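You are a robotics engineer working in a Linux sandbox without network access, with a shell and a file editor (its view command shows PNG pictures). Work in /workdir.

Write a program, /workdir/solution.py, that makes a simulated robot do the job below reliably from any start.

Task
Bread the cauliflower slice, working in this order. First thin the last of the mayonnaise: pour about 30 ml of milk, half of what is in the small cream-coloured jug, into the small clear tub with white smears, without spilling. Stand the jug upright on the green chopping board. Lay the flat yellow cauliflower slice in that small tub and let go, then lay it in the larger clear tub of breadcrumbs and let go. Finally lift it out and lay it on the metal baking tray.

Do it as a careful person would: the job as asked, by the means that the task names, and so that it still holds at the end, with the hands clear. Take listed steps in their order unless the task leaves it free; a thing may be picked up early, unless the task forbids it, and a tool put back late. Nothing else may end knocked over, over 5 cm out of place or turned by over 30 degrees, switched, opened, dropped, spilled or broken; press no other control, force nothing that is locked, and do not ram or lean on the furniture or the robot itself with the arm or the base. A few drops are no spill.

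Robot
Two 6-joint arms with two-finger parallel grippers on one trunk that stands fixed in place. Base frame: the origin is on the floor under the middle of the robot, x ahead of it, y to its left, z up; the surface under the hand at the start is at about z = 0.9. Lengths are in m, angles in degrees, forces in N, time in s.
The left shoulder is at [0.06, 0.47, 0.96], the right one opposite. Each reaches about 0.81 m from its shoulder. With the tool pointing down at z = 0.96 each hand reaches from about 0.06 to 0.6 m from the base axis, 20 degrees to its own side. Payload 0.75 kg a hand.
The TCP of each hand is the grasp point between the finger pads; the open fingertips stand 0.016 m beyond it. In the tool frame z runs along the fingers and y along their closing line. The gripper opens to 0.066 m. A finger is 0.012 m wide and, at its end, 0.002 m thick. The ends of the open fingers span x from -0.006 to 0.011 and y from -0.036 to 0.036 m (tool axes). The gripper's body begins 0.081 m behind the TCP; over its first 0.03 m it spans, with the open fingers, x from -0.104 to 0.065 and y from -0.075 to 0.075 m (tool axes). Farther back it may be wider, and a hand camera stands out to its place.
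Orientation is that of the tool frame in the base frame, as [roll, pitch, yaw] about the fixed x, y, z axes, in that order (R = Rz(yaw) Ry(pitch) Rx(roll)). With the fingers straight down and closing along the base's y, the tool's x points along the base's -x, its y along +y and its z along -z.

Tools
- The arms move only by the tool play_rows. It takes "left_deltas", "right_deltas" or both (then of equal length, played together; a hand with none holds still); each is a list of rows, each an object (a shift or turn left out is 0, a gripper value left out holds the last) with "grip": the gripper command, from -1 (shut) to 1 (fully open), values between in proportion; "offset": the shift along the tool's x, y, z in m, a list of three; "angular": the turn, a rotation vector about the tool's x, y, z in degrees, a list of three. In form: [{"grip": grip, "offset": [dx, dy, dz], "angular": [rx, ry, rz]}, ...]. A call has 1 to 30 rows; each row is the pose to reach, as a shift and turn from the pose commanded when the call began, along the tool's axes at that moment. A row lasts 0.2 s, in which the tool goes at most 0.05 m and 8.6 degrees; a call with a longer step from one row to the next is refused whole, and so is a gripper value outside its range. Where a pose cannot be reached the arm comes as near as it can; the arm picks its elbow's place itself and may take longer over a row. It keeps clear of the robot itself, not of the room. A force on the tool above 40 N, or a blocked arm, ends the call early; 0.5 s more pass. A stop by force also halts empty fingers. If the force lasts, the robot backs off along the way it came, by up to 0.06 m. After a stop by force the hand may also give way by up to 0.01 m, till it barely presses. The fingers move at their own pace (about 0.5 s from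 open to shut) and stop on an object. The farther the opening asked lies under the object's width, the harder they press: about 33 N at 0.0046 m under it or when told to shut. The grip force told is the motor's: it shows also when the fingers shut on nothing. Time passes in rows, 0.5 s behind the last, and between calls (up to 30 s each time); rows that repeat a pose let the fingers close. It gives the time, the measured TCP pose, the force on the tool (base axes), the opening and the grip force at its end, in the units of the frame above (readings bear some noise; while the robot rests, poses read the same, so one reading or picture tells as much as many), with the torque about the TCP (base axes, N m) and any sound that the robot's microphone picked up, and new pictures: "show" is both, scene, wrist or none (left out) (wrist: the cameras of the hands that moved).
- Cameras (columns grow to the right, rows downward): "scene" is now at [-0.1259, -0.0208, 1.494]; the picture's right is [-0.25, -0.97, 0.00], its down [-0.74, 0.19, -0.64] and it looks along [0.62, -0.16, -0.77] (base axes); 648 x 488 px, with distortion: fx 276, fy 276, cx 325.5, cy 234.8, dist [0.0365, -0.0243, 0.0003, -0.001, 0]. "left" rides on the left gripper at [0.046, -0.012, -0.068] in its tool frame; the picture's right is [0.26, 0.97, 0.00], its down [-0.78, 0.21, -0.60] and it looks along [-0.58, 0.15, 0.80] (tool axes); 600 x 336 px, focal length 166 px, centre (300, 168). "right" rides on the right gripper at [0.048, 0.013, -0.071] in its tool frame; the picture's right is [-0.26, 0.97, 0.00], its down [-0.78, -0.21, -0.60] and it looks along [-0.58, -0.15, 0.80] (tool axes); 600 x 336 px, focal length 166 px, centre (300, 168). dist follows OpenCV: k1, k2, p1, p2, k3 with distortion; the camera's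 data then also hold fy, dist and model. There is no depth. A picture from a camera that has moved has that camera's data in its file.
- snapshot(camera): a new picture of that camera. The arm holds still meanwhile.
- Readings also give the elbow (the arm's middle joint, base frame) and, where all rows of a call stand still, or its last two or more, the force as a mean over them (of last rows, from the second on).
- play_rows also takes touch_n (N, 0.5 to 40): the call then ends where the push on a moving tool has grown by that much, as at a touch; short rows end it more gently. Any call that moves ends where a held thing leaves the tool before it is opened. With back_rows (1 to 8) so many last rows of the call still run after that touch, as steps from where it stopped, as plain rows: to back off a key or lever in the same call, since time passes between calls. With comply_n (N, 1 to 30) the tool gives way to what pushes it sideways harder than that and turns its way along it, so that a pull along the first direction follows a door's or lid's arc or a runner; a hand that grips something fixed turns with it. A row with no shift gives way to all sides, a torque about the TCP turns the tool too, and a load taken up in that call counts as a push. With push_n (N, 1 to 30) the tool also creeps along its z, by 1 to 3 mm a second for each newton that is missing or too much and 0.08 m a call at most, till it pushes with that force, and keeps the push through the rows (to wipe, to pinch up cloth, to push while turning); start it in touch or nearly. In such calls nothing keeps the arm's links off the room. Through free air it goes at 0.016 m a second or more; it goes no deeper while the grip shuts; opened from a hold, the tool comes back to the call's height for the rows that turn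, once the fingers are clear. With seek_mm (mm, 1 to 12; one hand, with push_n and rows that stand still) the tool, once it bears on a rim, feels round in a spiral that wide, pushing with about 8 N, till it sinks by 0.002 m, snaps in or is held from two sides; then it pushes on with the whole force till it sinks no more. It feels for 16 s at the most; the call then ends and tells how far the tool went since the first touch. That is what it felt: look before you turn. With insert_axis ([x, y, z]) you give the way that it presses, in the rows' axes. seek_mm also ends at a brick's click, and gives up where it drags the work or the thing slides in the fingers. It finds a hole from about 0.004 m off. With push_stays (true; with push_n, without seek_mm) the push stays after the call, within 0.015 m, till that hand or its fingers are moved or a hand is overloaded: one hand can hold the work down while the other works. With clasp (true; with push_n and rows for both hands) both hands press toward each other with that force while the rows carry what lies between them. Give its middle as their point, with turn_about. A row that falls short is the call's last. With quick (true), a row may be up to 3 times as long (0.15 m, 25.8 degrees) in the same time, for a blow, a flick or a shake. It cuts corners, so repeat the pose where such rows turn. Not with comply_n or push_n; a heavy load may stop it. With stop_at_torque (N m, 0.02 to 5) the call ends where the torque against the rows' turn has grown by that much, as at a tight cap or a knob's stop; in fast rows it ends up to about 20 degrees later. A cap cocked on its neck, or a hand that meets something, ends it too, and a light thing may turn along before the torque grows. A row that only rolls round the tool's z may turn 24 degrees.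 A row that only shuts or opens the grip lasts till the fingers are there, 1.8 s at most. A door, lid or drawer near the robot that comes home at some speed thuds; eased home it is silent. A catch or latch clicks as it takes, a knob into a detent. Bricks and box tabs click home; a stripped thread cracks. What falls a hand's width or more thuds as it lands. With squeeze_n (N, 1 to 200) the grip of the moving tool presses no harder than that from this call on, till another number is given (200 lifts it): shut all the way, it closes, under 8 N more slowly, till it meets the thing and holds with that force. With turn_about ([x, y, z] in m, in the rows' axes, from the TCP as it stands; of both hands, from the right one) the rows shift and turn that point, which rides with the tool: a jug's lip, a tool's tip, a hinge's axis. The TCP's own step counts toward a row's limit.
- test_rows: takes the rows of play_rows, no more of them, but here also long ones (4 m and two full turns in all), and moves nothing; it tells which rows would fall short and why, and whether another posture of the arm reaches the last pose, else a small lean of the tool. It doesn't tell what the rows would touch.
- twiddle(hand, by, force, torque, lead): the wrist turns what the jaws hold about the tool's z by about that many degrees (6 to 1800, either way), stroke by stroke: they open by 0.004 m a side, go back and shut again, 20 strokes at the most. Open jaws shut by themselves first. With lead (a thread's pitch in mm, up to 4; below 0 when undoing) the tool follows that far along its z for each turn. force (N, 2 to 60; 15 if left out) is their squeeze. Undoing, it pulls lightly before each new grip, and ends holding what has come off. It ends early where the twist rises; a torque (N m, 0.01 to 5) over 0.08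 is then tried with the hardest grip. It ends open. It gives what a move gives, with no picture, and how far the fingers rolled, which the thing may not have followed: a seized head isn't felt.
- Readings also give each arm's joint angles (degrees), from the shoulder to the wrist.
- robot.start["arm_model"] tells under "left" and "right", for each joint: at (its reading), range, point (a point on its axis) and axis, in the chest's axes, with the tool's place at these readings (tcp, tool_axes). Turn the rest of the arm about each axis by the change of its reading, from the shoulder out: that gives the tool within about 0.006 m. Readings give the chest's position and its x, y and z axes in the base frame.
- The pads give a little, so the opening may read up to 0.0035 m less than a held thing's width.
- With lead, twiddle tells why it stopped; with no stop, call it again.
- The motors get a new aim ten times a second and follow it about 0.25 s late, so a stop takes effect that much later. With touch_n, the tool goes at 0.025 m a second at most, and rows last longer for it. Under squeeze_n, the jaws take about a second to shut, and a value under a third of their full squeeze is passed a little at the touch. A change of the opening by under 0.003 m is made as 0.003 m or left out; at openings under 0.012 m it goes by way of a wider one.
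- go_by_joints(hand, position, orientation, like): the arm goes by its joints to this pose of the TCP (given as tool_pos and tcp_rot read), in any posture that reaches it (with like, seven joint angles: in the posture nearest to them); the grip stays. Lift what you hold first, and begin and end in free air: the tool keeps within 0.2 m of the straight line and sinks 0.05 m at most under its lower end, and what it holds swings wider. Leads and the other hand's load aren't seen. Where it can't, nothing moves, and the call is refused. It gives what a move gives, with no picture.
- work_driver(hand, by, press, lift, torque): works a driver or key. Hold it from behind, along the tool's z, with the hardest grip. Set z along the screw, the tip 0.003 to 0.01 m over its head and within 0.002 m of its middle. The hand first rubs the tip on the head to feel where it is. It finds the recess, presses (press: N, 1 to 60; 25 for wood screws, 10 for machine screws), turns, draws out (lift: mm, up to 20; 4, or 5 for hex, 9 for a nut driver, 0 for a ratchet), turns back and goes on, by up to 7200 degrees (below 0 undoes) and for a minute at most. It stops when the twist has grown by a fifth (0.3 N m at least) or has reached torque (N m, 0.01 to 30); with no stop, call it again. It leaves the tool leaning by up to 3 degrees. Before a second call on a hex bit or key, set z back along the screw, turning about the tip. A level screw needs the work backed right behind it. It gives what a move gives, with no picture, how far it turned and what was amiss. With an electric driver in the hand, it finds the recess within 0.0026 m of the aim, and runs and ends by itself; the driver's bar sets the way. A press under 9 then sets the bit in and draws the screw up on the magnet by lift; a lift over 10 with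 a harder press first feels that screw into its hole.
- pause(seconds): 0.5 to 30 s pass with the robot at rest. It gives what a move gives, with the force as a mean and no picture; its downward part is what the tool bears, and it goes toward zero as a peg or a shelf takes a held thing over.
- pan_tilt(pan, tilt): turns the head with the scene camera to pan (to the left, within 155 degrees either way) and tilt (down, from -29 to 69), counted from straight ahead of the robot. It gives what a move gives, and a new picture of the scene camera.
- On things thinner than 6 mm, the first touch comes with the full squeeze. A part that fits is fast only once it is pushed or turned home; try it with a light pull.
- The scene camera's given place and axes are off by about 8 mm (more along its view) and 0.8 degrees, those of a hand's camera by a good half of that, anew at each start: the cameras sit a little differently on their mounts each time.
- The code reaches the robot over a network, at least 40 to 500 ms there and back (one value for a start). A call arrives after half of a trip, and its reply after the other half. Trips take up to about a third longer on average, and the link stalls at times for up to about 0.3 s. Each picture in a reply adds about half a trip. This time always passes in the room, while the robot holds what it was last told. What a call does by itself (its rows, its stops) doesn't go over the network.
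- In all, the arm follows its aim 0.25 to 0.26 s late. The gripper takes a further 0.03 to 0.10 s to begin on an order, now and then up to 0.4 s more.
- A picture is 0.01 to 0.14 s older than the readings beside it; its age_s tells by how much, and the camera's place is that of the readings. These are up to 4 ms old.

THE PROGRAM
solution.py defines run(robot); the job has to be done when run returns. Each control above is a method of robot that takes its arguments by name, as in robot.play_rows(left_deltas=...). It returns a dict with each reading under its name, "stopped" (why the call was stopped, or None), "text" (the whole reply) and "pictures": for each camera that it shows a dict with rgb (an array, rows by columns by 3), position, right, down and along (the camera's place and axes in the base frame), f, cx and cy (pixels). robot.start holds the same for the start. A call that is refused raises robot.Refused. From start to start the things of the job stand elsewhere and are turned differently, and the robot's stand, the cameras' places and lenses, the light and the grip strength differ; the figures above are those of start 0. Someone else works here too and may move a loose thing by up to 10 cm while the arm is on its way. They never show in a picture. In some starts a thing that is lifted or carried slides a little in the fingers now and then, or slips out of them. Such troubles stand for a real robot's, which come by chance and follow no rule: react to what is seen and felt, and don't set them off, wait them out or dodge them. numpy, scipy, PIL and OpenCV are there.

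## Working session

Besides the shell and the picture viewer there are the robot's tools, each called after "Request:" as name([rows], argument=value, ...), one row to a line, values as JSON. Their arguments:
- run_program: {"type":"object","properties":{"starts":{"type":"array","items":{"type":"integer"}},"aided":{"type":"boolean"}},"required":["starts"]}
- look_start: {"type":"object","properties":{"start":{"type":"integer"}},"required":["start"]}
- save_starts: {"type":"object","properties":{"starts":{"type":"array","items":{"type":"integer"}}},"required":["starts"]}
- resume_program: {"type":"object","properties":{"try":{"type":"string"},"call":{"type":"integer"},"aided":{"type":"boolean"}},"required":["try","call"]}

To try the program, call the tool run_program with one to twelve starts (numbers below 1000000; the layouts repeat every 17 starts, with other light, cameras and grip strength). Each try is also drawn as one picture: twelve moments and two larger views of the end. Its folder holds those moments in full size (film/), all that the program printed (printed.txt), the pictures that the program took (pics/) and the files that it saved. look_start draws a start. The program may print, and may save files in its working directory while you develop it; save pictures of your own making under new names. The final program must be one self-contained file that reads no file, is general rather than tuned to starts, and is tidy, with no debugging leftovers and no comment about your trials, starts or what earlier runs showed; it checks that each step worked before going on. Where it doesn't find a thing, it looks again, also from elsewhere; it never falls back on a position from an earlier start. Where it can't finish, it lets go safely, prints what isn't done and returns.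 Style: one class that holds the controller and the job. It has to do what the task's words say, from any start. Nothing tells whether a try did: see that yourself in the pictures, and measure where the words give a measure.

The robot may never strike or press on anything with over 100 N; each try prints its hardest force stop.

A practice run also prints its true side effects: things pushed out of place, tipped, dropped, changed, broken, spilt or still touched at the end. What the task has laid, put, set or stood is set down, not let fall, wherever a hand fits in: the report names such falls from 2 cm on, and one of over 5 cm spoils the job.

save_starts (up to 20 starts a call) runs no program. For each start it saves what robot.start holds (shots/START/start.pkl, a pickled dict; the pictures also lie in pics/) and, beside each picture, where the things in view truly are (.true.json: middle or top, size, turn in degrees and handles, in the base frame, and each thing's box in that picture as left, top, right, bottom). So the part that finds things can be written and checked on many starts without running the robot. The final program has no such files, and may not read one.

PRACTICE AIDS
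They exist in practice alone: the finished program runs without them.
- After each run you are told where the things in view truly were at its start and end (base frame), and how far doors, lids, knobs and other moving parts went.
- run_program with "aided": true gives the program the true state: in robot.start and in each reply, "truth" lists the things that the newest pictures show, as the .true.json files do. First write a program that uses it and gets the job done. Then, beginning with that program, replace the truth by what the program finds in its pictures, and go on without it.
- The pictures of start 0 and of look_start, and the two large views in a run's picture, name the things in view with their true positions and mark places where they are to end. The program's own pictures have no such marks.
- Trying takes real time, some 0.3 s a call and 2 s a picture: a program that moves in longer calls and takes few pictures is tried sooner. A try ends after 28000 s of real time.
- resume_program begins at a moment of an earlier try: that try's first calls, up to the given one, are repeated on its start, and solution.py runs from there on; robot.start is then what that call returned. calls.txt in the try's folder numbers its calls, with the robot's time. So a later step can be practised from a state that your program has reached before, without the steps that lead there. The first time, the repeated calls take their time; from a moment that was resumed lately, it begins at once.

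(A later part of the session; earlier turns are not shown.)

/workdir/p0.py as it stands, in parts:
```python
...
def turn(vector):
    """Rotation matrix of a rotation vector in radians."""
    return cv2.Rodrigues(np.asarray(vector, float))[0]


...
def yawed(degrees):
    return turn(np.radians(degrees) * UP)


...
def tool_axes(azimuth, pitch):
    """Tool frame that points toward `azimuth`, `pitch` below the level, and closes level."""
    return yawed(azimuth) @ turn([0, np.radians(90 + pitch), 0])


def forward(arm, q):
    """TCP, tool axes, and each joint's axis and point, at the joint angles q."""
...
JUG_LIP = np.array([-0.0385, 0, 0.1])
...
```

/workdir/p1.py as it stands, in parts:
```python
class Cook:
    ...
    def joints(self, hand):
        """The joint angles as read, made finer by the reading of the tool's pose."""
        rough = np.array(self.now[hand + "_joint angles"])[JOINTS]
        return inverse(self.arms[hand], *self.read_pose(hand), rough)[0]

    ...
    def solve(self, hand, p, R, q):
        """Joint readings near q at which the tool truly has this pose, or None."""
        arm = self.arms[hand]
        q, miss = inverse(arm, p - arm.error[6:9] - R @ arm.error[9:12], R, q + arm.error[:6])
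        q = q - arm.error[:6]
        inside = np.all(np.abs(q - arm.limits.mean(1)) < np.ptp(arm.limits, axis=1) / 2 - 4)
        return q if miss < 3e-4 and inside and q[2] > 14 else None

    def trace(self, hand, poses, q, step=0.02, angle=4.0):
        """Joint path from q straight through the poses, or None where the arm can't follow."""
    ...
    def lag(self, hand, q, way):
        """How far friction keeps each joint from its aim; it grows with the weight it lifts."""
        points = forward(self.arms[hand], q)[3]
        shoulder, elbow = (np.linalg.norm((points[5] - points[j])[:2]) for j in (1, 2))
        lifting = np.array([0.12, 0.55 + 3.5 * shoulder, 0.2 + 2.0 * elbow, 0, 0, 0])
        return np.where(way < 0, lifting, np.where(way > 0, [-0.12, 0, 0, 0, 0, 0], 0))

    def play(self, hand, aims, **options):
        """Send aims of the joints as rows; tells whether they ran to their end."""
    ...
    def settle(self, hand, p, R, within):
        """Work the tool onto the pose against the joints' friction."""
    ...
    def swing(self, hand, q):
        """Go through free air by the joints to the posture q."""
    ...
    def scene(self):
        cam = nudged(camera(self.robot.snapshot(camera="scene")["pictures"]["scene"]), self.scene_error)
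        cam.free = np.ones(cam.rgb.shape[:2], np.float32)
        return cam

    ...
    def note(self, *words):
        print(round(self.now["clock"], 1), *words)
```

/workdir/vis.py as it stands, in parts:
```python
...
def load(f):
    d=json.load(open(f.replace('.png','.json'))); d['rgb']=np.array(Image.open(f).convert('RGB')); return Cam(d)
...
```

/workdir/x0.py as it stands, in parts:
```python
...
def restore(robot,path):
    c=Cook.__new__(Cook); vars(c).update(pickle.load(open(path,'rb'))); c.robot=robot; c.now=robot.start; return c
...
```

```bash
cd /workdir && cat p1.py && cat x0.py x1.py x2.py mk.sh
```

```text
class Cook:
    """The controller and the job."""

    def __init__(self, robot):
        self.robot = robot
        self.now = robot.start
        self.arms = {hand: self.read_arm(hand) for hand in ("left", "right")}
        self.scene_error = np.zeros(6)
        self.map = None

    # ------------------------------------------------------------ the arms

    def read_arm(self, hand):
        start = self.robot.start
        model, chest = start["arm_model"][hand], np.array(start["chest axes"]).T
        origin = np.array(start["chest position"])
        return Record(zero=np.array(model["at"])[JOINTS], limits=np.array(model["range"])[JOINTS],
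                      axes=unit(np.array(model["axis"])[JOINTS] @ chest.T),
                      points=np.array(model["point"])[JOINTS] @ chest.T + origin,
                      tcp=chest @ model["tcp"] + origin,
                      frame=Rotation.from_matrix(chest @ np.array(model["tool_axes"]).T).as_matrix(),
                      error=np.zeros(18), aim=None, way=np.zeros(6), views=[], fingers=[])

    def read_pose(self, hand):
        return (np.array(self.now[hand + "_tool_pos"]),
                Rotation.from_euler("xyz", self.now[hand + "_tcp_rot"], degrees=True).as_matrix())

    def joints(self, hand):
        """The joint angles as read, made finer by the reading of the tool's pose."""
        rough = np.array(self.now[hand + "_joint angles"])[JOINTS]
        return inverse(self.arms[hand], *self.read_pose(hand), rough)[0]

    def true_pose(self, hand, q=None, error=None):
        """Where the tool truly is. The errors: joint offsets, arm's foot, fingers, camera."""
        arm = self.arms[hand]
        error = arm.error if error is None else error
        p, R = forward(arm, (self.joints(hand) if q is None else q) + error[:6])[:2]
        return p + error[6:9] + R @ error[9:12], R

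    def solve(self, hand, p, R, q):
        """Joint readings near q at which the tool truly has this pose, or None."""
        arm = self.arms[hand]
        q, miss = inverse(arm, p - arm.error[6:9] - R @ arm.error[9:12], R, q + arm.error[:6])
        q = q - arm.error[:6]
        inside = np.all(np.abs(q - arm.limits.mean(1)) < np.ptp(arm.limits, axis=1) / 2 - 4)
        return q if miss < 3e-4 and inside and q[2] > 14 else None

    def trace(self, hand, poses, q, step=0.02, angle=4.0):
        """Joint path from q straight through the poses, or None where the arm can't follow."""
        path = []
        p, R = self.true_pose(hand, q)
        for goal, frame in poses:
            swing = turn_vector(frame @ R.T)
            count = int(max(np.linalg.norm(goal - p) / step, np.degrees(np.linalg.norm(swing)) / angle)) + 1
            for share in np.arange(1, count + 1) / count:
                after = self.solve(hand, p + share * (goal - p), turn(share * swing) @ R, q)
                if after is None or np.abs(after - q).max() > 22:
                    return None
                q = after
                path.append(q)
            p, R = goal, frame

    def lag(self, hand, q, way):
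        """How far friction keeps each joint from its aim; it grows with the weight it lifts."""
        points = forward(self.arms[hand], q)[3]
        shoulder, elbow = (np.linalg.norm((points[5] - points[j])[:2]) for j in (1, 2))
        lifting = np.array([0.12, 0.55 + 3.5 * shoulder, 0.2 + 2.0 * elbow, 0, 0, 0])
        return np.where(way < 0, lifting, np.where(way > 0, [-0.12, 0, 0, 0, 0, 0], 0))

    def play(self, hand, aims, **options):
        """Send aims of the joints as rows; tells whether they ran to their end."""
        arm = self.arms[hand]
        poses, last = [], arm.aim
        for aim in aims:
            (p0, R0), (p1, R1) = forward(arm, last)[:2], forward(arm, aim)[:2]
            parts = int(max(np.linalg.norm(p1 - p0) / 0.04,
                            np.degrees(np.linalg.norm(turn_vector(R1 @ R0.T))) / 7.5)) + 1
            poses += [last + (aim - last) * k / parts for k in range(1, parts + 1)]
            last = aim
        for first in range(0, len(poses), 30):
            p0, R0 = forward(arm, arm.aim)[:2]
            rows = []
            for q in poses[first:first + 30]:
                p, R = forward(arm, q)[:2]
                rows.append({"offset": (R0.T @ (p - p0)).tolist(),
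                             "angular": np.degrees(turn_vector(R0.T @ R)).tolist()})
            self.now = self.robot.play_rows(**{hand + "_deltas": rows}, **options)
            arm.aim = q
            if self.now["stopped"]:
                return False
        return True

    def follow(self, hand, path, **options):
        """Run along a joint path, each joint aimed ahead by its friction."""
        arm = self.arms[hand]
        last, aims = self.joints(hand), []
        held = last - arm.aim
        for q in path:
            moving = np.abs(q - last) > 0.15
            arm.way = np.where(moving, np.sign(q - last), arm.way)
            last = np.where(moving, q, last)
            held = np.where(moving, self.lag(hand, q, arm.way), held)
            held[3:] = 0
            aims.append(q - held)
        return self.play(hand, aims, **options)

    def move(self, hand, *poses, step=0.02, angle=4.0, within=None, **options):
        path = self.trace(hand, poses, self.joints(hand), step, angle)
        if path is None:
            raise RuntimeError("the arm can't reach a place that it needs")
        done = self.follow(hand, path, **options)
        if done and within:
            self.settle(hand, *poses[-1], within)
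        return done

    def settle(self, hand, p, R, within):
        """Work the tool onto the pose against the joints' friction."""
        arm = self.arms[hand]
        for _ in range(6):
            q = self.joints(hand)
            at, frame = self.true_pose(hand, q)
            off = np.linalg.norm(at - p)
            self.note("settle", np.round((at - p) * 1000, 1), np.round(np.degrees(turn_vector(frame @ R.T)), 1))
            goal = self.solve(hand, p, R, q)
            if off < within or goal is None:
                break
            way = np.where(np.abs(goal - q) > 0.06, np.sign(goal - q), 0)
            aim = np.where(way == arm.way, arm.aim + goal - q, goal - self.lag(hand, goal, way))
            aim = np.where(way == 0, arm.aim, aim)
            aim[[0, 3, 4, 5]] = goal[[0, 3, 4, 5]]
            arm.way = np.where(way == 0, arm.way, way)
            self.play(hand, [aim])
        return off

    def swing(self, hand, q):
        """Go through free air by the joints to the posture q."""
        arm = self.arms[hand]
        p, R = forward(arm, q)[:2]
        self.now = self.robot.go_by_joints(
            hand=hand, position=p.tolist(), like=np.insert(q, 2, 0).tolist(),
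            orientation=Rotation.from_matrix(R).as_euler("xyz", degrees=True).tolist())
        arm.aim, arm.way = inverse(arm, p, R, self.joints(hand))[0], np.zeros(6)

    def grip(self, hand, opening, rows=1, **options):
        row = {"grip": float(np.clip(2 * opening / OPEN - 1, -1, 1))}
        self.now = self.robot.play_rows(**{hand + "_deltas": [row] * rows}, **options)
        return self.now[hand + "_opening"]

    def park(self, hand):
        side = 1 if hand == "left" else -1
        q = self.solve(hand, np.array([0.29, side * 0.6, 1.18]), tool_axes(side * 30, 88),
                       np.array([-30, -20, 90, 0, 100, 0.0]))
        self.swing(hand, q)

    # ------------------------------------------------------------ cameras and calibration

    def scene(self):
        cam = nudged(camera(self.robot.snapshot(camera="scene")["pictures"]["scene"]), self.scene_error)
        cam.free = np.ones(cam.rgb.shape[:2], np.float32)
        return cam

    def look(self, hand, learn=True):
        """A picture of the hand's camera, in its true place. It also improves the calibration."""
        arm = self.arms[hand]
        cam = camera(self.robot.snapshot(camera=hand)["pictures"][hand])
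        p, R = self.read_pose(hand)
        if not hasattr(arm, "mount"):
            arm.mount = placed(cam, R.T @ (cam.p - p), R.T @ cam.R)
        view = Record(cam=cam, q=self.joints(hand), opening=self.now[hand + "_opening"])
        if learn:
            if len(arm.fingers) < 4 and view.opening > OPEN - 0.002:
                self.find_fingers(hand, view)
            for reach in ((0.06, 0.012, 0.005) if not arm.views else (0.02, 0.005)[len(arm.views) > 3:]):
                view.pairs = match_counter(self.hand_camera(hand, view), nudged(self.map, self.scene_error), reach)
                if view.pairs is None:
                    break
                self.calibrate(hand, arm.views + [view])
            else:
                arm.views.append(view)
        cam = self.hand_camera(hand, view)
        cam.free = self.beside_fingers(hand, view)
        return cam

    def hand_camera(self, hand, view, error=None):
        arm = self.arms[hand]
        error = arm.error if error is None else error
        p, R = self.true_pose(hand, view.q, error)
        mount = nudged(arm.mount, error[12:])
        return placed(view.cam, p + R @ mount.p, R @ mount.R)

    def beside_fingers(self, hand, view):
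        """Mask of the picture's part that the fingers don't hide."""
        arm = self.arms[hand]
        mount = nudged(arm.mount, arm.error[12:])
        free = np.ones(view.cam.rgb.shape[:2], np.uint8)
        for side in (1, -1):
            corners = np.array([[-0.0023, 0, 0.016], [0.0073, 0, 0.016], [0.0073, 0.003, 0.016],
                                [-0.027, 0.006, -0.05], [0.02, 0.028, -0.04], [0.031, 0.002, -0.042],
                                [0.031, 0.028, -0.042], [0.02, 0.04, -0.065], [-0.027, 0.04, -0.07]])
            corners[:, 1] = side * (corners[:, 1] + view.opening / 2)
            cv2.fillConvexPoly(free, cv2.convexHull(project(mount, corners).astype(np.int32)), 0)
        return cv2.erode(free, np.ones((7, 7), np.uint8)).astype(np.float32)

    def find_fingers(self, hand, view):
        """Measure the fingertips' outline: it tells how the camera sits on the hand."""
        arm = self.arms[hand]
        image = np.log(blur(view.cam.rgb.mean(2), 0.6) + 15)
        points, normals = finger_outline(view.opening)
        across = outward(arm.mount, points, normals)[1]
        steps = np.arange(-0.015, 0.0151, 0.001)
        shifts = np.stack(np.meshgrid(steps, steps, steps), -1).reshape(-1, 1, 3)
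        pixels = project(arm.mount, points - shifts)
        contrast = sample(image, pixels - 2 * across) - sample(image, pixels + 2 * across)
        pixels = pixels[np.minimum(contrast, 0.5).mean(1).argmax()]
        edges, fall = find_edges(np.exp(image), pixels, across, 2.5)
        good = fall > 15
        if good.mean() > 0.6:
            arm.fingers.append((points[good], edges[good], across[good]))

    def calibrate(self, hand, views):
        """Find the errors of the arm and the cameras that make all their pictures agree."""
        arm = self.arms[hand]
        spread = np.r_[[2.5] * 6, 0.003, 0.003, 0.002, [0.002] * 3, [0.004] * 3, [0.008] * 3,
                       [0.008] * 3, [0.014] * 3]
        prior = np.zeros(24)
        if hand == "left":
            prior[18:], spread[18:] = self.scene_error, 1e-6

        def misfit(x):
            scene, mount = nudged(self.map, x[18:]), nudged(arm.mount, x[12:18])
            parts = [(x - prior) / spread]
            for view in views[-12:]:
                gap = (on_level(self.hand_camera(hand, view, x[:18]), view.pairs[0], COUNTER)
                       - on_level(scene, view.pairs[1], COUNTER))
                parts.append(gap[:, :2].ravel() / 0.0015)
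            for points, edges, across in arm.fingers:
                parts.append(((project(mount, points) - edges) * across).sum(1) / 0.6)
            return np.concatenate(parts)

        result = least_squares(misfit, np.r_[arm.error, self.scene_error], x_scale=spread,
                               loss="soft_l1", max_nfev=12)
        arm.error, self.scene_error = result.x[:18], result.x[18:]
        self.note("calib", len(views), len(views[-1].pairs[0]), len(arm.fingers), np.round(result.x[:6], 1), np.round(result.x[6:15] * 1000, 1), np.round(result.x[18:21] * 1000, 1), np.round(np.sqrt(np.mean(result.fun ** 2)), 2))

    def note(self, *words):
        print(round(self.now["clock"], 1), *words)

import pickle
from PIL import Image
def dump(name,obj): pickle.dump(obj,open(name+'.pkl','wb'))
def overlay(name,cam,p,R):
    S=2; im=cv2.resize(cam.rgb,None,fx=S,fy=S,interpolation=cv2.INTER_CUBIC)
    im[cv2.resize(cam.free,None,fx=S,fy=S)<0.5,2]=120
    for u in jug_outline(cam,p,R)[1]: cv2.circle(im,tuple(((u+0.5)*S).astype(int)),1,(255,0,0),-1)
    Image.fromarray(im).save(name+'.png')
def restore(robot,path):
    c=Cook.__new__(Cook); vars(c).update(pickle.load(open(path,'rb'))); c.robot=robot; c.now=robot.start; return c
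def jt(r):
    return [(t['centre'],t['yaw'],t['tilt'],t['foot_top_z'],t['handles'],{k:v for k,v in t.items() if k not in('name','centre','yaw','tilt','foot_top_z','handles','size','box')}) for t in r.get('truth',[]) if t['name']=='milk jug']
np.set_printoptions(suppress=True,linewidth=200)
import pickle
from PIL import Image
def dump(name,obj): pickle.dump(obj,open(name+'.pkl','wb'))
def overlay(name,cam,p,R):
    S=2; im=cv2.resize(cam.rgb,None,fx=S,fy=S,interpolation=cv2.INTER_CUBIC)
    im[cv2.resize(cam.free,None,fx=S,fy=S)<0.5,2]=120
    for u in jug_outline(cam,p,R)[1]: cv2.circle(im,tuple(((u+0.5)*S).astype(int)),1,(255,0,0),-1)
    Image.fromarray(im).save(name+'.png')
def run(robot):
    np.set_printoptions(suppress=True,linewidth=200)
    c=Cook(robot); h='right'
    T={t['name']:t for t in robot.start['truth'] if 'centre' in t}
    c.park('left'); c.park('right')
    c.now=robot.pan_tilt(pan=-12,tilt=47); c.map=camera(c.now['pictures']['scene'])
    sc=c.scene()
    jug=np.r_[np.array(T['milk jug']['centre'][:2])-[0.02,0],0]
    c.move(h,(np.array([0.36,-0.4,1.1]),tool_axes(10,100)),step=0.035); c.look(h)
    c.move(h,(np.array([0.34,-0.22,1.05]),tool_axes(75,100)),step=0.035); c.look(h)
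    c.move(h,(np.array([0.34,-0.12,1.08]),tool_axes(10,85)),step=0.035); v1=c.look(h)
    J=standing(jug)[0]
    c.move(h,(J+[0.02,-0.09,0.14],tool_axes(80,55)),step=0.035); v2=c.look(h)
    jug,sh=fit_jug([v1,v2],standing,jug,np.array([0.02,0.02,30])); print('jug',jug,sh)
    overlay('o1',v1,*standing(jug)); overlay('o2',v2,*standing(jug))
    J,RJ=standing(jug); R=RJ@tool_axes(85,25); G=J+RJ@[0.068,0.0,0.064]
    c.grip(h,0.04)
    c.move(h,(G-0.06*R[:,2],R),within=0.002); v3=c.look(h)
    jug,sh=fit_jug([v2,v3],standing,jug,np.array([0.02,0.02,30])); print('jug',jug,sh)
    overlay('o3',v3,*standing(jug))
    J,RJ=standing(jug); R=RJ@tool_axes(85,25); G=J+RJ@[0.068,0.0,0.064]
    c.move(h,(G-0.03*R[:,2],R),step=0.008,within=0.0015)
    c.move(h,(G,R),step=0.008,within=0.0015); v=c.look(h,False); overlay('o4',v,*standing(jug)); print(c.joints(h))
    print(c.grip(h,0,rows=4),c.now['text']); v=c.look(h,False); overlay('o5',v,*standing(jug))
    c.move(h,(G+0.03*UP,R),step=0.008,within=0.003); print(c.now['right_opening']); v=c.look(h,False); overlay('o6',v,J+0.03*UP,RJ); c.scene()
    c.robot=None; dump('state',vars(c)); dump('jug',(J,RJ,G,R))
def run(robot):
    c=restore(robot,'/workdir/runs/005_start0/state.pkl'); h='right'
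    J,RJ,G,R=pickle.load(open('/workdir/runs/005_start0/jug.pkl','rb'))
    c.move(h,(G+0.12*UP,R),step=0.01); r=robot.snapshot(camera='scene'); print(jt(r),c.now['right_opening'],c.true_pose(h)[0])
    lip=R.T@(J+RJ@JUG_LIP-G); Rg=RJ.T@R
    def pose(L,yaw,tilt):
        Rt=yawed(yaw)@turn([0,-np.radians(tilt),0])@Rg; return L-Rt@lip,Rt
    L=np.array([0.42,-0.18,1.25])
    c.move(h,pose(L,-30,-15),pose(L,-100,-15),step=0.015); print(c.joints(h))
    c.move('left',(np.array([0.36,0.2,1.15]),tool_axes(-60,60)),(np.array([0.38,-0.04,1.08]),tool_axes(-60,60)),step=0.03)
    for tilt,z in [(0,1.1),(20,1.05),(30,1.03),(35,1.02),(40,1.01),(45,1.005),(50,1.0),(55,1.0),(60,1.0),(65,1.0)]:
        L[2]=z; c.move(h,pose(L,-100,tilt),step=0.01,angle=2); c.now=robot.pause(seconds=1)
        r=robot.snapshot(camera='scene'); print(tilt,jt(r),c.now['right_opening'],np.round(c.joints(h)),c.now['text'].split('head pan')[1][20:]); robot.snapshot(camera='left'); robot.snapshot(camera='right')
    L[2]=1.1; c.move(h,pose(L,-100,-10),step=0.01,angle=3)
    r=robot.snapshot(camera='scene'); print(jt(r)); robot.snapshot(camera='left')
#!/bin/bash
cat p0.py p1.py "$@" > solution.py
```

```bash
cd /workdir && ls runs && cat x3.py && tail -80 runs/008_start2/printed.txt | cut -c1-260 && cat t1.py
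```

```text
002_start0
003_start17
004_start1
005_start0
006_start0
007_start0
008_start2
def run(robot):
    c=Cook(robot); h='right'; c.park(h); rng=np.random.default_rng(1); A=c.arms[h]; log=[]
    def rec(tag): log.append((tag,A.aim.copy(),c.joints(h),np.array(c.now['right_ft_force']),c.now['stopped']))
    c.lag=lambda hand,q,way: np.zeros(6)
    for r,z,pitch in [(0.3,1.05,90),(0.45,1.03,88),(0.53,1.03,88),(0.6,1.04,45),(0.67,1.05,35),(0.72,1.05,30),(0.75,1.05,25)]:
        p=np.array([0.06,-0.47,z])+r*np.array([np.cos(1.1),np.sin(1.1),0]); q=c.solve(h,p,tool_axes(63,pitch),np.array([63,20,70,0,50,0.]))
        if q is None: print('no',r); continue
        c.swing(h,q); rec('swing')
        for d in [(-6,0),(-6,6),(0,6),(0,0),(-6,6),(0,0)]:
            goal=q+[0,d[0],d[1],0,0,0]; n=6
            ok=c.play(h,[A.aim+(goal-A.aim)*k/n for k in range(1,n+1)]); rec(d)
            if not ok:
                print(r,d,[l for l in c.now['text'].split('\n') if not l.startswith(('left','chest','head'))]); q1=c.joints(h); print('q',q1,'q0',q)
                A.aim=q1; c.play(h,[q1]); print('still',c.joints(h)-q1)
                c.play(h,[q1+np.array([0,k,k,0,0,0])*0.6 for k in range(1,7)]); print('down',c.joints(h)-A.aim)
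                c.swing(h,q); rec('swing')
    for l in log: print(l[0],np.round(l[1]),np.round(l[2]-l[1],2),l[3],l[4])
    dump('log',log)
0.75 (-6, 6) ['clock: 101.5', 'right_tool_pos: [0.3961, 0.1923, 1.0669]', 'right_tcp_rot: [179.6, 65.3, -117.2]', 'right_ft_force: [-8.4, -18.2, -5.8]', 'right_torque: [-0.07, 0.02, 0.03]', 'right_opening: 0.066', 'right_grip_force: 0.1', 'right_joint angles: 
q [63.05989586 48.24227848 35.08799892  0.33239062 31.4122508  -0.22509172] q0 [63.04740918 51.10010011 32.73582426 -0.06522958 31.20589203  0.02587789]
still [ 0.00913765 -0.07194814  0.0809274  -0.01499578 -0.10886056  0.01582203]
down [ 0.09168857 -0.71004067 -1.08833179  0.03244961  0.29844093 -0.00910031]
swing [ 63. -11. 104.  -0.  87.  -0.] [-0.4  -0.19  0.03  0.1   0.15 -0.01] [1.7 1.5 6.8] None
(-6, 0) [ 63. -17. 104.  -0.  87.  -0.] [-0.1   1.51  0.2   0.09  0.09  0.09] [6.1 9.4 3.7] None
(-6, 6) [ 63. -17. 110.  -0.  87.  -0.] [ 0.13  1.26 -0.09 -0.09  0.02  0.23] [ 6.1 10.1  5. ] None
(0, 6) [ 63. -11. 110.  -0.  87.  -0.] [ 0.2  -0.17  0.06  0.01  0.01  0.09] [-1.1 -1.4  3. ] None
(0, 0) [ 63. -11. 104.  -0.  87.  -0.] [-0.03  0.18  0.57  0.1   0.15 -0.23] [-6.4 -9.5 -7.1] None
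(-6, 6) [ 63. -17. 110.  -0.  87.  -0.] [-0.14  1.54 -0.16  0.09  0.12 -0.35] [ 6.3 11.4  5. ] None
(0, 0) [ 63. -11. 104.  -0.  87.  -0.] [-0.06 -0.23  1.1   0.1   0.13 -0.27] [ -6.3 -10.1  -5.8] None
swing [63. 17. 73. -0. 88. -0.] [ 0.1   0.07  0.88  0.1  -0.04 -0.1 ] [ -8.7 -16.1  -7.6] None
(-6, 0) [63. 11. 73. -0. 88. -0.] [-0.05  2.53  0.42  0.01  0.16 -0.15] [ 1.   1.4 -8. ] None
(-6, 6) [63. 11. 79. -0. 88. -0.] [-0.04  2.18  0.05 -0.    0.08 -0.24] [10.3 17.8  4.8] None
(0, 6) [63. 17. 79. -0. 88. -0.] [ 0.14  0.09  0.31  0.01 -0.1   0.04] [-2.5 -4.1  1.3] None
(0, 0) [63. 17. 73. -0. 88. -0.] [ 0.04  0.23  1.17  0.   -0.2  -0.06] [ -7.1 -14.5  -6.1] None
(-6, 6) [63. 11. 79. -0. 88. -0.] [-0.    2.41 -0.27  0.   -0.04 -0.1 ] [ 9.5 17.2  2.5] None
(0, 0) [63. 17. 73. -0. 88. -0.] [ 0.02  0.17  0.91  0.   -0.08 -0.08] [ -9.1 -16.2  -5.8] None
swing [ 63.  38.  39.  -0. 101.  -0.] [ 0.07  0.36  0.74 -0.   -0.1   0.07] [-13.3 -26.4 -11.4] None
(-6, 0) [ 63.  32.  39.  -0. 101.  -0.] [-0.06  3.06  0.27  0.1   0.27  0.06] [ 0.8  0.6 -8.6] None
(-6, 6) [ 63.  32.  45.  -0. 101.  -0.] [ 0.02  2.46 -0.74 -0.1   0.28 -0.  ] [10.7 20.1  6.4] None
(0, 6) [ 63.  38.  45.  -0. 101.  -0.] [ 0.09  0.25  0.15  0.   -0.1  -0.01] [-1.6 -0.8  3.9] None
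(0, 0) [ 63.  38.  39.  -0. 101.  -0.] [-0.01  1.   -0.55  0.    0.76 -0.01] [ -4.4 -11.   -3.1] None
(-6, 6) [ 63.  32.  45.  -0. 101.  -0.] [-0.04  2.98 -0.56  0.    0.37 -0.04] [14.5 27.6  8.8] None
(0, 0) [ 63.  38.  39.  -0. 101.  -0.] [ 0.04  0.61  0.07 -0.    0.33  0.04] [-13.2 -26.5 -11.6] None
swing [63. 21. 77. -0. 38.  0.] [ 0.08  2.75 -0.12  0.19  0.67  0.06] [11.1 21.   2.2] None
(-6, 0) [63. 15. 77. -0. 38.  0.] [-0.04  2.39  0.45 -0.28  0.16  0.2 ] [10.1 16.6  1.6] None
(-6, 6) [63. 15. 83. -0. 38.  0.] [ 0.07  2.25 -0.13 -0.34 -0.02  0.18] [ 8.3 15.1  0.6] None
(0, 6) [63. 21. 83. -0. 38.  0.] [ 0.02  0.    0.48  0.41 -0.08 -0.39] [-0.2  3.2  6.2] None
(0, 0) [63. 21. 77. -0. 38.  0.] [-0.05  0.25  1.13 -0.25  0.02 -0.05] [ -8.7 -15.3  -3.5] None
(-6, 6) [63. 15. 83. -0. 38.  0.] [-0.13  2.54  0.01  0.04  0.05 -0.27] [ 9.  18.   0.9] None
(0, 0) [63. 21. 77. -0. 38.  0.] [-0.08  0.16  1.1   0.25  0.14 -0.25] [ -8.8 -16.7  -4.3] None
swing [63. 31. 62. -0. 31.  0.] [-0.02  0.23  0.92  0.22  0.75 -0.2 ] [-10.5 -19.1  -2.9] None
(-6, 0) [63. 25. 62. -0. 31.  0.] [-0.11  3.06  0.46 -0.04  0.28 -0.08] [ 4.4  8.6 -2.4] None
(-6, 6) [63. 25. 68. -0. 31.  0.] [-0.02  2.76  0.02 -0.39  0.23  0.26] [12.  21.   1.9] None
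(0, 6) [63. 31. 68. -0. 31.  0.] [ 0.09  0.05  0.35 -0.41  0.1   0.55] [1.  1.8 6.8] None
(0, 0) [63. 31. 62. -0. 31.  0.] [ 0.01  0.34  1.21  0.06  0.06 -0.22] [ -9.3 -18.4  -4.2] None
(-6, 6) [63. 25. 68. -0. 31.  0.] [-0.03  2.86 -0.13  0.32  0.07 -0.48] [ 9.3 22.4  0. ] None
(0, 0) [63. 31. 62. -0. 31.  0.] [-0.    0.36  0.91  0.27  0.23 -0.41] [-10.1 -19.9  -4.2] None
swing [63. 43. 45. -0. 32.  0.] [ 0.03  0.2   1.3   0.33 -0.3  -0.27] [-14.2 -25.6  -6.1] None
(-6, 0) [63. 37. 45. -0. 32.  0.] [-0.06  2.84  0.83  0.46  0.03 -0.46] [ 9.3 18.9  1.4] None
(-6, 6) [63. 37. 51. -0. 32.  0.] [-0.02  2.78 -0.2   0.38  0.23 -0.39] [ 8.6 16.5 -0.2] None
(0, 6) [63. 43. 51. -0. 32.  0.] [ 0.07  0.52  0.39 -0.18  0.29  0.07] [-10.1 -20.9  -3.2] None
(0, 0) [63. 43. 45. -0. 32.  0.] [-0.    0.61  0.94 -0.24  0.26  0.09] [-11.8 -22.9  -4.4] None
(-6, 6) [63. 37. 51. -0. 32.  0.] [-0.03  3.1  -0.14 -0.2   0.24  0.04] [14.6 28.6  1.4] None
(0, 0) [63. 43. 45. -0. 32.  0.] [ 0.03  0.35  0.89 -0.29  0.46  0.16] [-12.  -25.5  -5.2] None
swing [63. 51. 33. -0. 31.  0.] [ 0.09  0.42  0.65 -0.49  0.63  0.54] [-15.9 -28.4  -4.3] None
(-6, 0) [63. 45. 33. -0. 31.  0.] [-0.04  3.91 -0.59  0.45  0.98 -0.36] [ 1.3  0.7 -8.9] None
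(-6, 6) [63. 45. 39. -0. 31.  0.] [ 0.01  3.14 -3.65  0.4   0.21 -0.25] [ -8.4 -18.2  -5.8] stopped in row 4 (right hand): the force on the tool passed its limit at 40 N (the readings are from after the stop); the commanded pose is now the measured one
swing [63. 51. 33. -0. 31.  0.] [ 0.02  0.61  0.55 -0.47  0.44  0.27] [-14.  -28.8  -5.9] None
(0, 6) [63. 51. 39. -0. 31.  0.] [ 0.12  0.68  0.1  -0.36  0.12  0.42] [2.9 6.7 4. ] None
(0, 0) [63. 51. 33. -0. 31.  0.] [ 0.02  0.99  1.18 -0.26 -0.07  0.19] [-10.5 -23.   -5.6] None
(-6, 6) [63. 45. 39. -0. 31.  0.] [-0.01  3.25  0.06 -0.22 -0.    0.09] [16.7 32.6  2.4] None
(0, 0) [63. 51. 33. -0. 31.  0.] [ 0.06  0.52  0.61 -0.53  0.27  0.39] [-15.3 -29.4  -5.6] None
exec(open('p0.py').read()+open('p1.py').read()+open('x0.py').read())
c=restore(Record(start=None),'/workdir/runs/005_start0/state.pkl'); h='right'
J,RJ,G,R=pickle.load(open('/workdir/runs/005_start0/jug.pkl','rb'))
lip=R.T@(J+RJ@JUG_LIP-G); Rg=RJ.T@R
def pose(L,yaw,tilt):
    Rt=yawed(yaw)@turn([0,-np.radians(tilt),0])@Rg; return L-Rt@lip,Rt
q=c.trace(h,[(G+0.12*UP,R)],np.array([25.7,46.2,57.1,71.7,56.3,-88.5]))[-1]
L=np.array([0.42,-0.18,1.25])
for P in [pose(L,-30,-15),pose(L,-60,-15),pose(L,-100,-15)]+[pose(np.r_[L[:2],z],-100,t) for t,z in[(0,1.07),(35,1.0),(60,0.97),(85,0.97)]]:
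    q=c.trace(h,[P],q)[-1]; print(np.round(q),np.round(P[0],3))
```

View /workdir/start0/pics/000_scene.png

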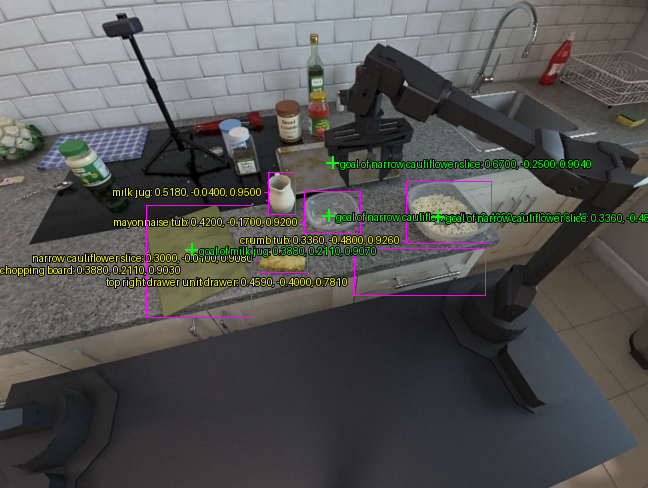

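```bash
cd /workdir && cat tr.py && cat > lay.py <<'E'
import json,glob,numpy as np
def truth(n):
    f=sorted(glob.glob(f'/workdir/shots/{n}/pics/*scene.true.json')+glob.glob(f'/workdir/shots/{n}/*scene.true.json'))[0]
    t=json.load(open(f)); t=t if isinstance(t,list) else t.get('things',t)
    return t
if __name__=='__main__':
    print(json.dumps(truth(0))[:3000])
E
python3 lay.py; python3 tr.py 0 1 2 3 4 5 6 7 8 9 10 11 12 13 14 15 16 | cut -c1-220 | head -40
```

```text
import json,pickle,sys
for s in map(int,sys.argv[1:]):
    d=pickle.load(open(f'shots/{s}/start.pkl','rb'))
    T=json.load(open(f'shots/{s}/pics/000_scene.true.json'))['things']
    print(s,'R',d['right_tool_pos'],'L',d['left_tool_pos'],d['head pan, tilt'],d['chest position'], d['pictures']['scene']['f'],d['pictures']['right']['f'])
    for t in T:
        if 'drawer' in t['name']: continue
        if 'top' in t and t['name']!='tray': continue
        print('    ',t['name'][:14].ljust(14),t.get('centre',t.get('top')),t.get('size'),t.get('yaw'),t.get('handles',''))
[{"name": "milk jug", "centre": [0.518, -0.04, 0.95], "size": [0.115, 0.075, 0.1], "yaw": 0.0, "tilt": 0, "foot_top_z": [0.9, 1.0], "handles": [[0.571, -0.04, 0.964]], "box": [268, 172, 295, 214]}, {"name": "mayonnaise tub", "centre": [0.42, -0.17, 0.92], "size": [0.152, 0.149, 0.04], "yaw": -90.0, "tilt": 0, "foot_top_z": [0.9, 0.94], "box": [304, 191, 360, 233]}, {"name": "chopping board", "top": [0.388, 0.211, 0.907], "size": [0.28, 0.18], "yaw": 16.0}, {"name": "narrow cauliflower slice", "centre": [0.3, -0.01, 0.908], "size": [0.119, 0.062, 0.016], "yaw": 67.0, "tilt": 0, "foot_top_z": [0.9, 0.916], "box": [259, 249, 307, 272]}, {"name": "mayo tub", "top": [0.42, -0.17, 0.904], "size": [0.086, 0.084], "yaw": -90.0}, {"name": "crumb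 tub", "top": [0.336, -0.48, 0.904], "size": [0.122, 0.13], "yaw": -87.0}, {"name": "tray", "top": [0.67, -0.25, 0.904], "size": [0.355, 0.235], "yaw": -90.0}, {"name": "crumb tub", "centre": [0.336, -0.48, 0.926], "size": [0.202, 0.216, 0.052], "yaw": -87.0, "tilt": 0, "foot_top_z": [0.9, 0.952], "box": [406, 181, 491, 243]}, {"name": "chopping board", "centre": [0.388, 0.211, 0.903], "size": [0.3, 0.2, 0.007], "yaw": 16.0, "tilt": 0, "foot_top_z": [0.9, 0.907], "box": [146, 205, 251, 317]}, {"name": "top right drawer unit drawer", "centre": [0.459, -0.4, 0.781], "handles": [[0.212, -0.4, 0.797]], "moves": "slides", "axis": [-1.0, 0.0, 0.0], "now": 0.0, "shut_open": [0.0, 0.475], "box": [354, 248, 485, 295]}]
0 R [0.2891, -0.2058, 1.1475] L [0.3006, 0.4705, 1.1586] [-14.4, 50.1] [0.0002, -0.0001, 0.96] 276.0 165.6
     milk jug       [0.518, -0.04, 0.95] [0.115, 0.075, 0.1] 0.0 [[0.571, -0.04, 0.964]]
     mayonnaise tub [0.42, -0.17, 0.92] [0.152, 0.149, 0.04] -90.0 
     narrow caulifl [0.3, -0.01, 0.908] [0.119, 0.062, 0.016] 67.0 
     tray           [0.67, -0.25, 0.904] [0.355, 0.235] -90.0 
     crumb tub      [0.336, -0.48, 0.926] [0.202, 0.216, 0.052] -87.0 
     chopping board [0.388, 0.211, 0.903] [0.3, 0.2, 0.007] 16.0 
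1 R [0.297, -0.2954, 1.1477] L [0.3008, 0.4702, 1.1584] [-8.5, 44.7] [0.0003, 0.0, 0.9599] 314.2 165.6
     milk jug       [0.518, -0.09, 0.95] [0.115, 0.075, 0.1] 0.0 [[0.571, -0.09, 0.964]]
     mayonnaise tub [0.388, -0.246, 0.92] [0.152, 0.149, 0.04] -84.0 
     narrow caulifl [0.386, -0.063, 0.908] [0.119, 0.062, 0.016] -120.0 
     tray           [0.67, -0.3, 0.904] [0.355, 0.235] -90.0 
     crumb tub      [0.362, -0.522, 0.926] [0.202, 0.216, 0.052] -123.0 
     chopping board [0.404, 0.243, 0.903] [0.3, 0.2, 0.007] -79.0 
     baking tray    [0.67, -0.3, 0.909] [0.39, 0.27, 0.018] -90.0 
2 R [0.3634, -0.4025, 1.1474] L [0.3004, 0.4702, 1.158] [-7.3, 42.8] [-0.0, -0.0002, 0.9602] 315.6 165.6
     milk jug       [0.518, -0.14, 0.95] [0.115, 0.075, 0.1] 0.0 [[0.571, -0.14, 0.964]]
     mayonnaise tub [0.42, -0.27, 0.92] [0.152, 0.149, 0.04] -90.0 
     narrow caulifl [0.354, -0.041, 0.908] [0.119, 0.062, 0.016] -116.0 
     tray           [0.67, -0.35, 0.904] [0.355, 0.235] -90.0 
     crumb tub      [0.323, -0.532, 0.926] [0.202, 0.216, 0.052] 1.0 
     chopping board [0.42, 0.222, 0.903] [0.3, 0.2, 0.007] -140.0 
     baking tray    [0.67, -0.35, 0.909] [0.39, 0.27, 0.018] -90.0 
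     kitchen scale  [0.534, 0.755, 0.919] None None [[0.534, 0.755, 0.921]]
3 R [0.2958, -0.1952, 1.1462] L [0.3005, 0.4702, 1.1583] [2.6, 40.0] [-0.0, 0.0002, 0.9599] 294.9 165.6
     milk jug       [0.518, -0.04, 0.95] [0.115, 0.075, 0.1] 0.0 [[0.571, -0.04, 0.964]]
     mayonnaise tub [0.301, -0.177, 0.92] [0.152, 0.149, 0.04] 111.0 
     narrow caulifl [0.278, 0.003, 0.908] [0.119, 0.062, 0.016] -2.0 
     tray           [0.67, -0.25, 0.904] [0.355, 0.235] -90.0 
     chopping board [0.348, 0.293, 0.903] [0.3, 0.2, 0.007] 178.0 
     crumb tub      [0.354, -0.407, 0.926] [0.202, 0.216, 0.052] -88.0 
     baking tray    [0.67, -0.25, 0.909] [0.39, 0.27, 0.018] -90.0 
4 R [0.2689, -0.2298, 1.1471] L [0.3009, 0.4696, 1.1582] [-8.1, 50.1] [-0.0, -0.0, 0.9602] 276.3 165.6
     milk jug       [0.518, -0.04, 0.95] [0.115, 0.075, 0.1] 0.0 [[0.571, -0.04, 0.964]]
     mayonnaise tub [0.42, -0.17, 0.92] [0.152, 0.149, 0.04] -90.0 
     narrow caulifl [0.356, 0.004, 0.908] [0.119, 0.062, 0.016] 146.0 
     tray           [0.67, -0.25, 0.904] [0.355, 0.235] -90.0 
     crumb tub      [0.343, -0.407, 0.926] [0.202, 0.216, 0.052] 80.0 
     chopping board [0.401, 0.266, 0.903] [0.3, 0.2, 0.007] 33.0 
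5 R [0.3291, -0.3359, 1.1473] L [0.3005, 0.4701, 1.1576] [-10.2, 36.5] [-0.0002, 0.0001, 0.96] 274.7 165.6
```

```bash
cd /workdir && cat > lay.py <<'E'
import json,numpy as np
NAMES={'milk jug':'jug','mayonnaise tub':'tub','narrow cauliflower slice':'slice','crumb tub':'crumbs','chopping board':'board'}
def layout(n):
    T=json.load(open(f'/workdir/shots/{n}/pics/000_scene.true.json'))['things']; d={}
    for t in T:
        if 'centre' in t and t['name'] in NAMES: d[NAMES[t['name']]]=np.r_[t['centre'][:2],t['yaw']]
        if t['name']=='tray': d['tray']=np.r_[t['top'][:2],t['yaw']]
    return d
if __name__=='__main__':
    for n in range(17):
        d=layout(n); print(n,' '.join(f"{k} {v[0]:.3f},{v[1]:.3f},{v[2]:.0f} |" for k,v in sorted(d.items())))
E
python3 lay.py
cat > t2.py <<'E'
exec(open('p0.py').read()+open('p1.py').read()+open('x0.py').read())
from lay import layout
c=restore(Record(start=None),'/workdir/runs/005_start0/state.pkl'); h='right'
c.arms[h].error[:]=0
print(c.arms[h].limits)
for pitch in (15,25):
  for sag in (20,):
    R0=tool_axes(85,pitch); G=np.array([0.068,0,0.064])
    S=turn([0,np.radians(sag),0])   # hand relative to the jug after the sag
    Rg=S@R0; lip=Rg.T@(JUG_LIP-G)
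    def pose(L,yaw,tilt):
        Rt=yawed(yaw)@turn([0,-np.radians(tilt),0])@Rg; return L-Rt@lip,Rt
    for tub in [(0.42,-0.17),(0.301,-0.177),(0.5,-0.3),(0.32,-0.3)]:
        for yaw in (-40,-20,0,20,40):
            L=np.r_[tub,1.07]+yawed(yaw)@[0.02,0,0]
            q=c.solve(h,*pose(L,yaw,0),np.array([25,30,70,70,56,-90.]))
            if q is None: print(pitch,tub,yaw,'none'); continue
            P=c.trace(h,[pose(np.r_[L[:2],z],yaw,t) for t,z in[(35,1.0),(60,0.97),(90,0.97)]],q)
            if P is None: print(pitch,tub,yaw,np.round(q),'fail'); continue
            print(pitch,tub,yaw,np.round(q),np.round(P[-1]),'minw',np.round(P[:,4].min()),'step',np.round(np.abs(np.diff(P,axis=0)).max()))
E
python3 t2.py
```

```text
0 board 0.388,0.211,16 | crumbs 0.336,-0.480,-87 | jug 0.518,-0.040,0 | slice 0.300,-0.010,67 | tray 0.670,-0.250,-90 | tub 0.420,-0.170,-90 |
1 board 0.404,0.243,-79 | crumbs 0.362,-0.522,-123 | jug 0.518,-0.090,0 | slice 0.386,-0.063,-120 | tray 0.670,-0.300,-90 | tub 0.388,-0.246,-84 |
2 board 0.420,0.222,-140 | crumbs 0.323,-0.532,1 | jug 0.518,-0.140,0 | slice 0.354,-0.041,-116 | tray 0.670,-0.350,-90 | tub 0.420,-0.270,-90 |
3 board 0.348,0.293,178 | crumbs 0.354,-0.407,-88 | jug 0.518,-0.040,0 | slice 0.278,0.003,-2 | tray 0.670,-0.250,-90 | tub 0.301,-0.177,111 |
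4 board 0.401,0.266,33 | crumbs 0.343,-0.407,80 | jug 0.518,-0.040,0 | slice 0.356,0.004,146 | tray 0.670,-0.250,-90 | tub 0.420,-0.170,-90 |
5 board 0.403,0.205,82 | crumbs 0.383,-0.527,-1 | jug 0.568,-0.140,0 | slice 0.338,-0.113,-108 | tray 0.720,-0.350,-90 | tub 0.419,-0.281,177 |
6 board 0.397,0.147,65 | crumbs 0.360,-0.551,-121 | jug 0.518,-0.190,0 | slice 0.271,-0.118,-70 | tray 0.670,-0.400,-90 | tub 0.353,-0.295,177 |
7 board 0.441,0.230,162 | crumbs 0.381,-0.521,9 | jug 0.568,-0.140,0 | slice 0.360,-0.097,66 | tray 0.720,-0.350,-90 | tub 0.376,-0.294,179 |
8 board 0.438,0.248,-155 | crumbs 0.402,-0.524,-94 | jug 0.568,-0.090,0 | slice 0.330,-0.052,-93 | tray 0.720,-0.300,-90 | tub 0.496,-0.221,-180 |
9 crumbs 0.332,-0.525,173 | jug 0.518,-0.140,0 | slice 0.283,-0.084,-25 | tray 0.670,-0.350,-90 | tub 0.424,-0.279,173 |
10 board 0.466,0.170,6 | crumbs 0.329,-0.487,114 | jug 0.518,-0.090,0 | slice 0.344,-0.036,127 | tray 0.670,-0.300,-90 | tub 0.313,-0.229,95 |
11 board 0.378,0.273,10 | crumbs 0.333,-0.421,-2 | jug 0.518,-0.040,0 | slice 0.375,-0.038,-171 | tray 0.670,-0.250,-90 | tub 0.420,-0.170,-90 |
12 board 0.358,0.176,154 | crumbs 0.322,-0.570,92 | jug 0.518,-0.140,0 | slice 0.338,-0.126,-91 | tray 0.670,-0.350,-90 | tub 0.419,-0.282,-179 |
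13 board 0.358,0.309,-176 | crumbs 0.342,-0.428,54 | jug 0.518,-0.040,0 | slice 0.390,-0.009,-106 | tray 0.670,-0.250,-90 | tub 0.405,-0.182,-4 |
14 board 0.464,0.231,8 | crumbs 0.350,-0.386,-74 | jug 0.518,-0.040,0 | slice 0.311,-0.012,-153 | tray 0.670,-0.250,-90 | tub 0.420,-0.170,-90 |
15 board 0.373,0.325,-164 | crumbs 0.373,-0.466,91 | jug 0.518,-0.040,0 | slice 0.283,0.017,148 | tray 0.670,-0.250,-90 | tub 0.421,-0.179,171 |
16 board 0.403,0.250,99 | crumbs 0.354,-0.568,-91 | jug 0.518,-0.090,0 | slice 0.388,-0.055,-74 | tray 0.670,-0.300,-90 | tub 0.376,-0.236,-10 |
[[-175.  175.]
 [-104.   70.]
 [   2.  178.]
 [-175.  175.]
 [-105.  126.]
 [-175.  175.]]
15 (0.42, -0.17) -40 [  12.    6.  117.  107.   39. -103.] fail
15 (0.42, -0.17) -20 [ 10.  19.  98.  88.  57. -91.] fail
15 (0.42, -0.17) 0 [ 12.  33.  74.  78.  74. -83.] fail
15 (0.42, -0.17) 20 [ 17.  51.  42.  74.  93. -73.] fail
15 (0.42, -0.17) 40 none
15 (0.301, -0.177) -40 [  16.  -14.  141.  115.   37. -110.] fail
15 (0.301, -0.177) -20 [  13.   -0.  125.   95.   55. -101.] fail
15 (0.301, -0.177) 0 [ 15.  13. 108.  83.  70. -96.] fail
15 (0.301, -0.177) 20 [ 20.  25.  89.  75.  84. -92.] fail
15 (0.301, -0.177) 40 [ 26.  36.  68.  71.  99. -88.] fail
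15 (0.5, -0.3) -40 [ -8.  19.  99.  89.  55. -92.] fail
15 (0.5, -0.3) -20 [ -6.  33.  75.  78.  73. -84.] fail
15 (0.5, -0.3) 0 [ -2.  50.  43.  74.  92. -73.] fail
15 (0.5, -0.3) 20 none
15 (0.5, -0.3) 40 none
15 (0.32, -0.3) -40 [ -14.  -11.  137.   91.   61. -102.] fail
15 (0.32, -0.3) -20 [ -10.    2.  122.   82.   73. -101.] fail
15 (0.32, -0.3) 0 [ -3.  14. 106.  74.  85. -99.] fail
15 (0.32, -0.3) 20 [  4.  23.  91.  69.  98. -97.] fail
15 (0.32, -0.3) 40 [ 12.  32.  77.  65. 110. -96.] fail
25 (0.42, -0.17) -40 [ 12.   6. 110.  82.  39. -79.] fail
25 (0.42, -0.17) -20 [ 11.  20.  91.  72.  58. -77.] fail
25 (0.42, -0.17) 0 [ 13.  35.  66.  66.  78. -74.] fail
25 (0.42, -0.17) 20 [ 18.  58.  22.  66. 100. -62.] fail
25 (0.42, -0.17) 40 none
25 (0.301, -0.177) -40 [ 16. -15. 134.  87.  35. -84.] fail
25 (0.301, -0.177) -20 [ 14.  -1. 119.  78.  54. -86.] fail
25 (0.301, -0.177) 0 [ 16.  13. 101.  71.  70. -86.] fail
25 (0.301, -0.177) 20 [ 22.  25.  82.  65.  85. -85.] fail
25 (0.301, -0.177) 40 [ 28.  37.  61.  62. 101. -83.] fail
25 (0.5, -0.3) -40 [ -8.  19.  91.  73.  57. -77.] fail
25 (0.5, -0.3) -20 [ -5.  34.  67.  67.  76. -74.] fail
25 (0.5, -0.3) 0 [ -1.  57.  24.  66.  99. -62.] fail
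25 (0.5, -0.3) 20 none
25 (0.5, -0.3) 40 none
25 (0.32, -0.3) -40 [-13. -12. 131.  77.  59. -88.] fail
25 (0.32, -0.3) -20 [ -8.   2. 116.  70.  73. -91.] fail
25 (0.32, -0.3) 0 [ -1.  13. 101.  65.  85. -92.] fail
25 (0.32, -0.3) 20 [  6.  23.  85.  60.  98. -92.] fail
25 (0.32, -0.3) 40 [ 14.  31.  72.  57. 110. -94.] fail
```

```bash
cd /workdir && python3 - <<'E'
s=open('p1.py').read()
a=s.index('    def lag(self'); b=s.index('    def play(self')
s=s[:a]+'''    def lag(self, hand, q, way):
        """How far friction and weight keep each joint from its aim when it has moved this way."""
        arm = self.arms[hand]
        points = forward(arm, q)[3]
        reach = np.linalg.norm((points[5] - points[1])[:2])
        return np.where(way < 0, arm.drag[0] + [0.1, 0.1 + 5 * reach, 1.0, 0, 0, 0],
                        arm.drag[1] + [-0.1, 1.8 * reach - 0.7, 0.05, 0, 0, 0])

'''+s[b:]
a=s.index('            if self.now["stopped"]:'); b=s.index('    def settle(self')
s=s[:a]+'''            if self.now["stopped"]:
                self.note("STOP", self.now["stopped"], self.now[hand + "_ft_force"])
                arm.aim = self.joints(hand)
                return False
        return True

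    def follow(self, hand, path, free=True, **options):
        """Run along a joint path, each joint aimed ahead by its lag, which it learns in free air."""
        arm = self.arms[hand]
        last, aims, run = self.joints(hand), [], np.zeros(6)
        held = last - arm.aim
        for q in path:
            moving = np.abs(q - last) > 0.15
            way = np.where(moving, np.sign(q - last), arm.way)
            run = np.where(way == arm.way, run, 0) + moving * np.abs(q - last)
            arm.way, last = way, np.where(moving, q, last)
            held = np.where(moving, self.lag(hand, q, way), held)
            held[3:] = 0
            aims.append(q - held)
        done = self.play(hand, aims, **options)
        if done and free:
            miss = np.clip(self.joints(hand) - path[-1], -0.8, 0.8)
            for j in (1, 2):
                arm.drag[int(arm.way[j] > 0), j] += 0.5 * miss[j] * (run[j] > 1.5)
        return done

    def move(self, hand, *poses, step=0.02, angle=4.0, within=None, **options):
        """Go straight through the poses. Friction alone can set off a stop: then go on slowly."""
        for _ in range(3):
            path = self.trace(hand, poses, self.joints(hand), step, angle)
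            if path is None:
                raise RuntimeError("the arm can't reach a place that it needs")
            if self.follow(hand, path, **options):
                return self.settle(hand, *poses[-1], within) if within else None
            self.swing(hand, self.joints(hand))
            step, angle = step / 2, angle / 2
        raise RuntimeError("the arm is held up")

'''+s[b:]
s=s.replace("way=np.zeros(6), views","way=np.zeros(6), drag=np.zeros((2, 6)), views")
open('p1.py','w').write(s)
s=open('x2.py').read()
s=s.replace("    J,RJ,G,R=pickle","    for a in c.arms.values(): a.drag=np.zeros((2,6))\n    J,RJ,G,R=pickle")
s=s.replace("(55,1.0),(60,1.0),(65,1.0)]","(55,1.0),(60,1.0),(63,1.0),(66,1.0)]")
s=s.replace("c.move(h,pose(L,-30,-15),pose(L,-100,-15),step=0.015)","c.move(h,pose(L,-30,-15),step=0.012); c.move(h,pose(L,-100,-15),step=0.015)")
open('x2.py','w').write(s)
E
./mk.sh x0.py x2.py
```

```text
(no output)
```

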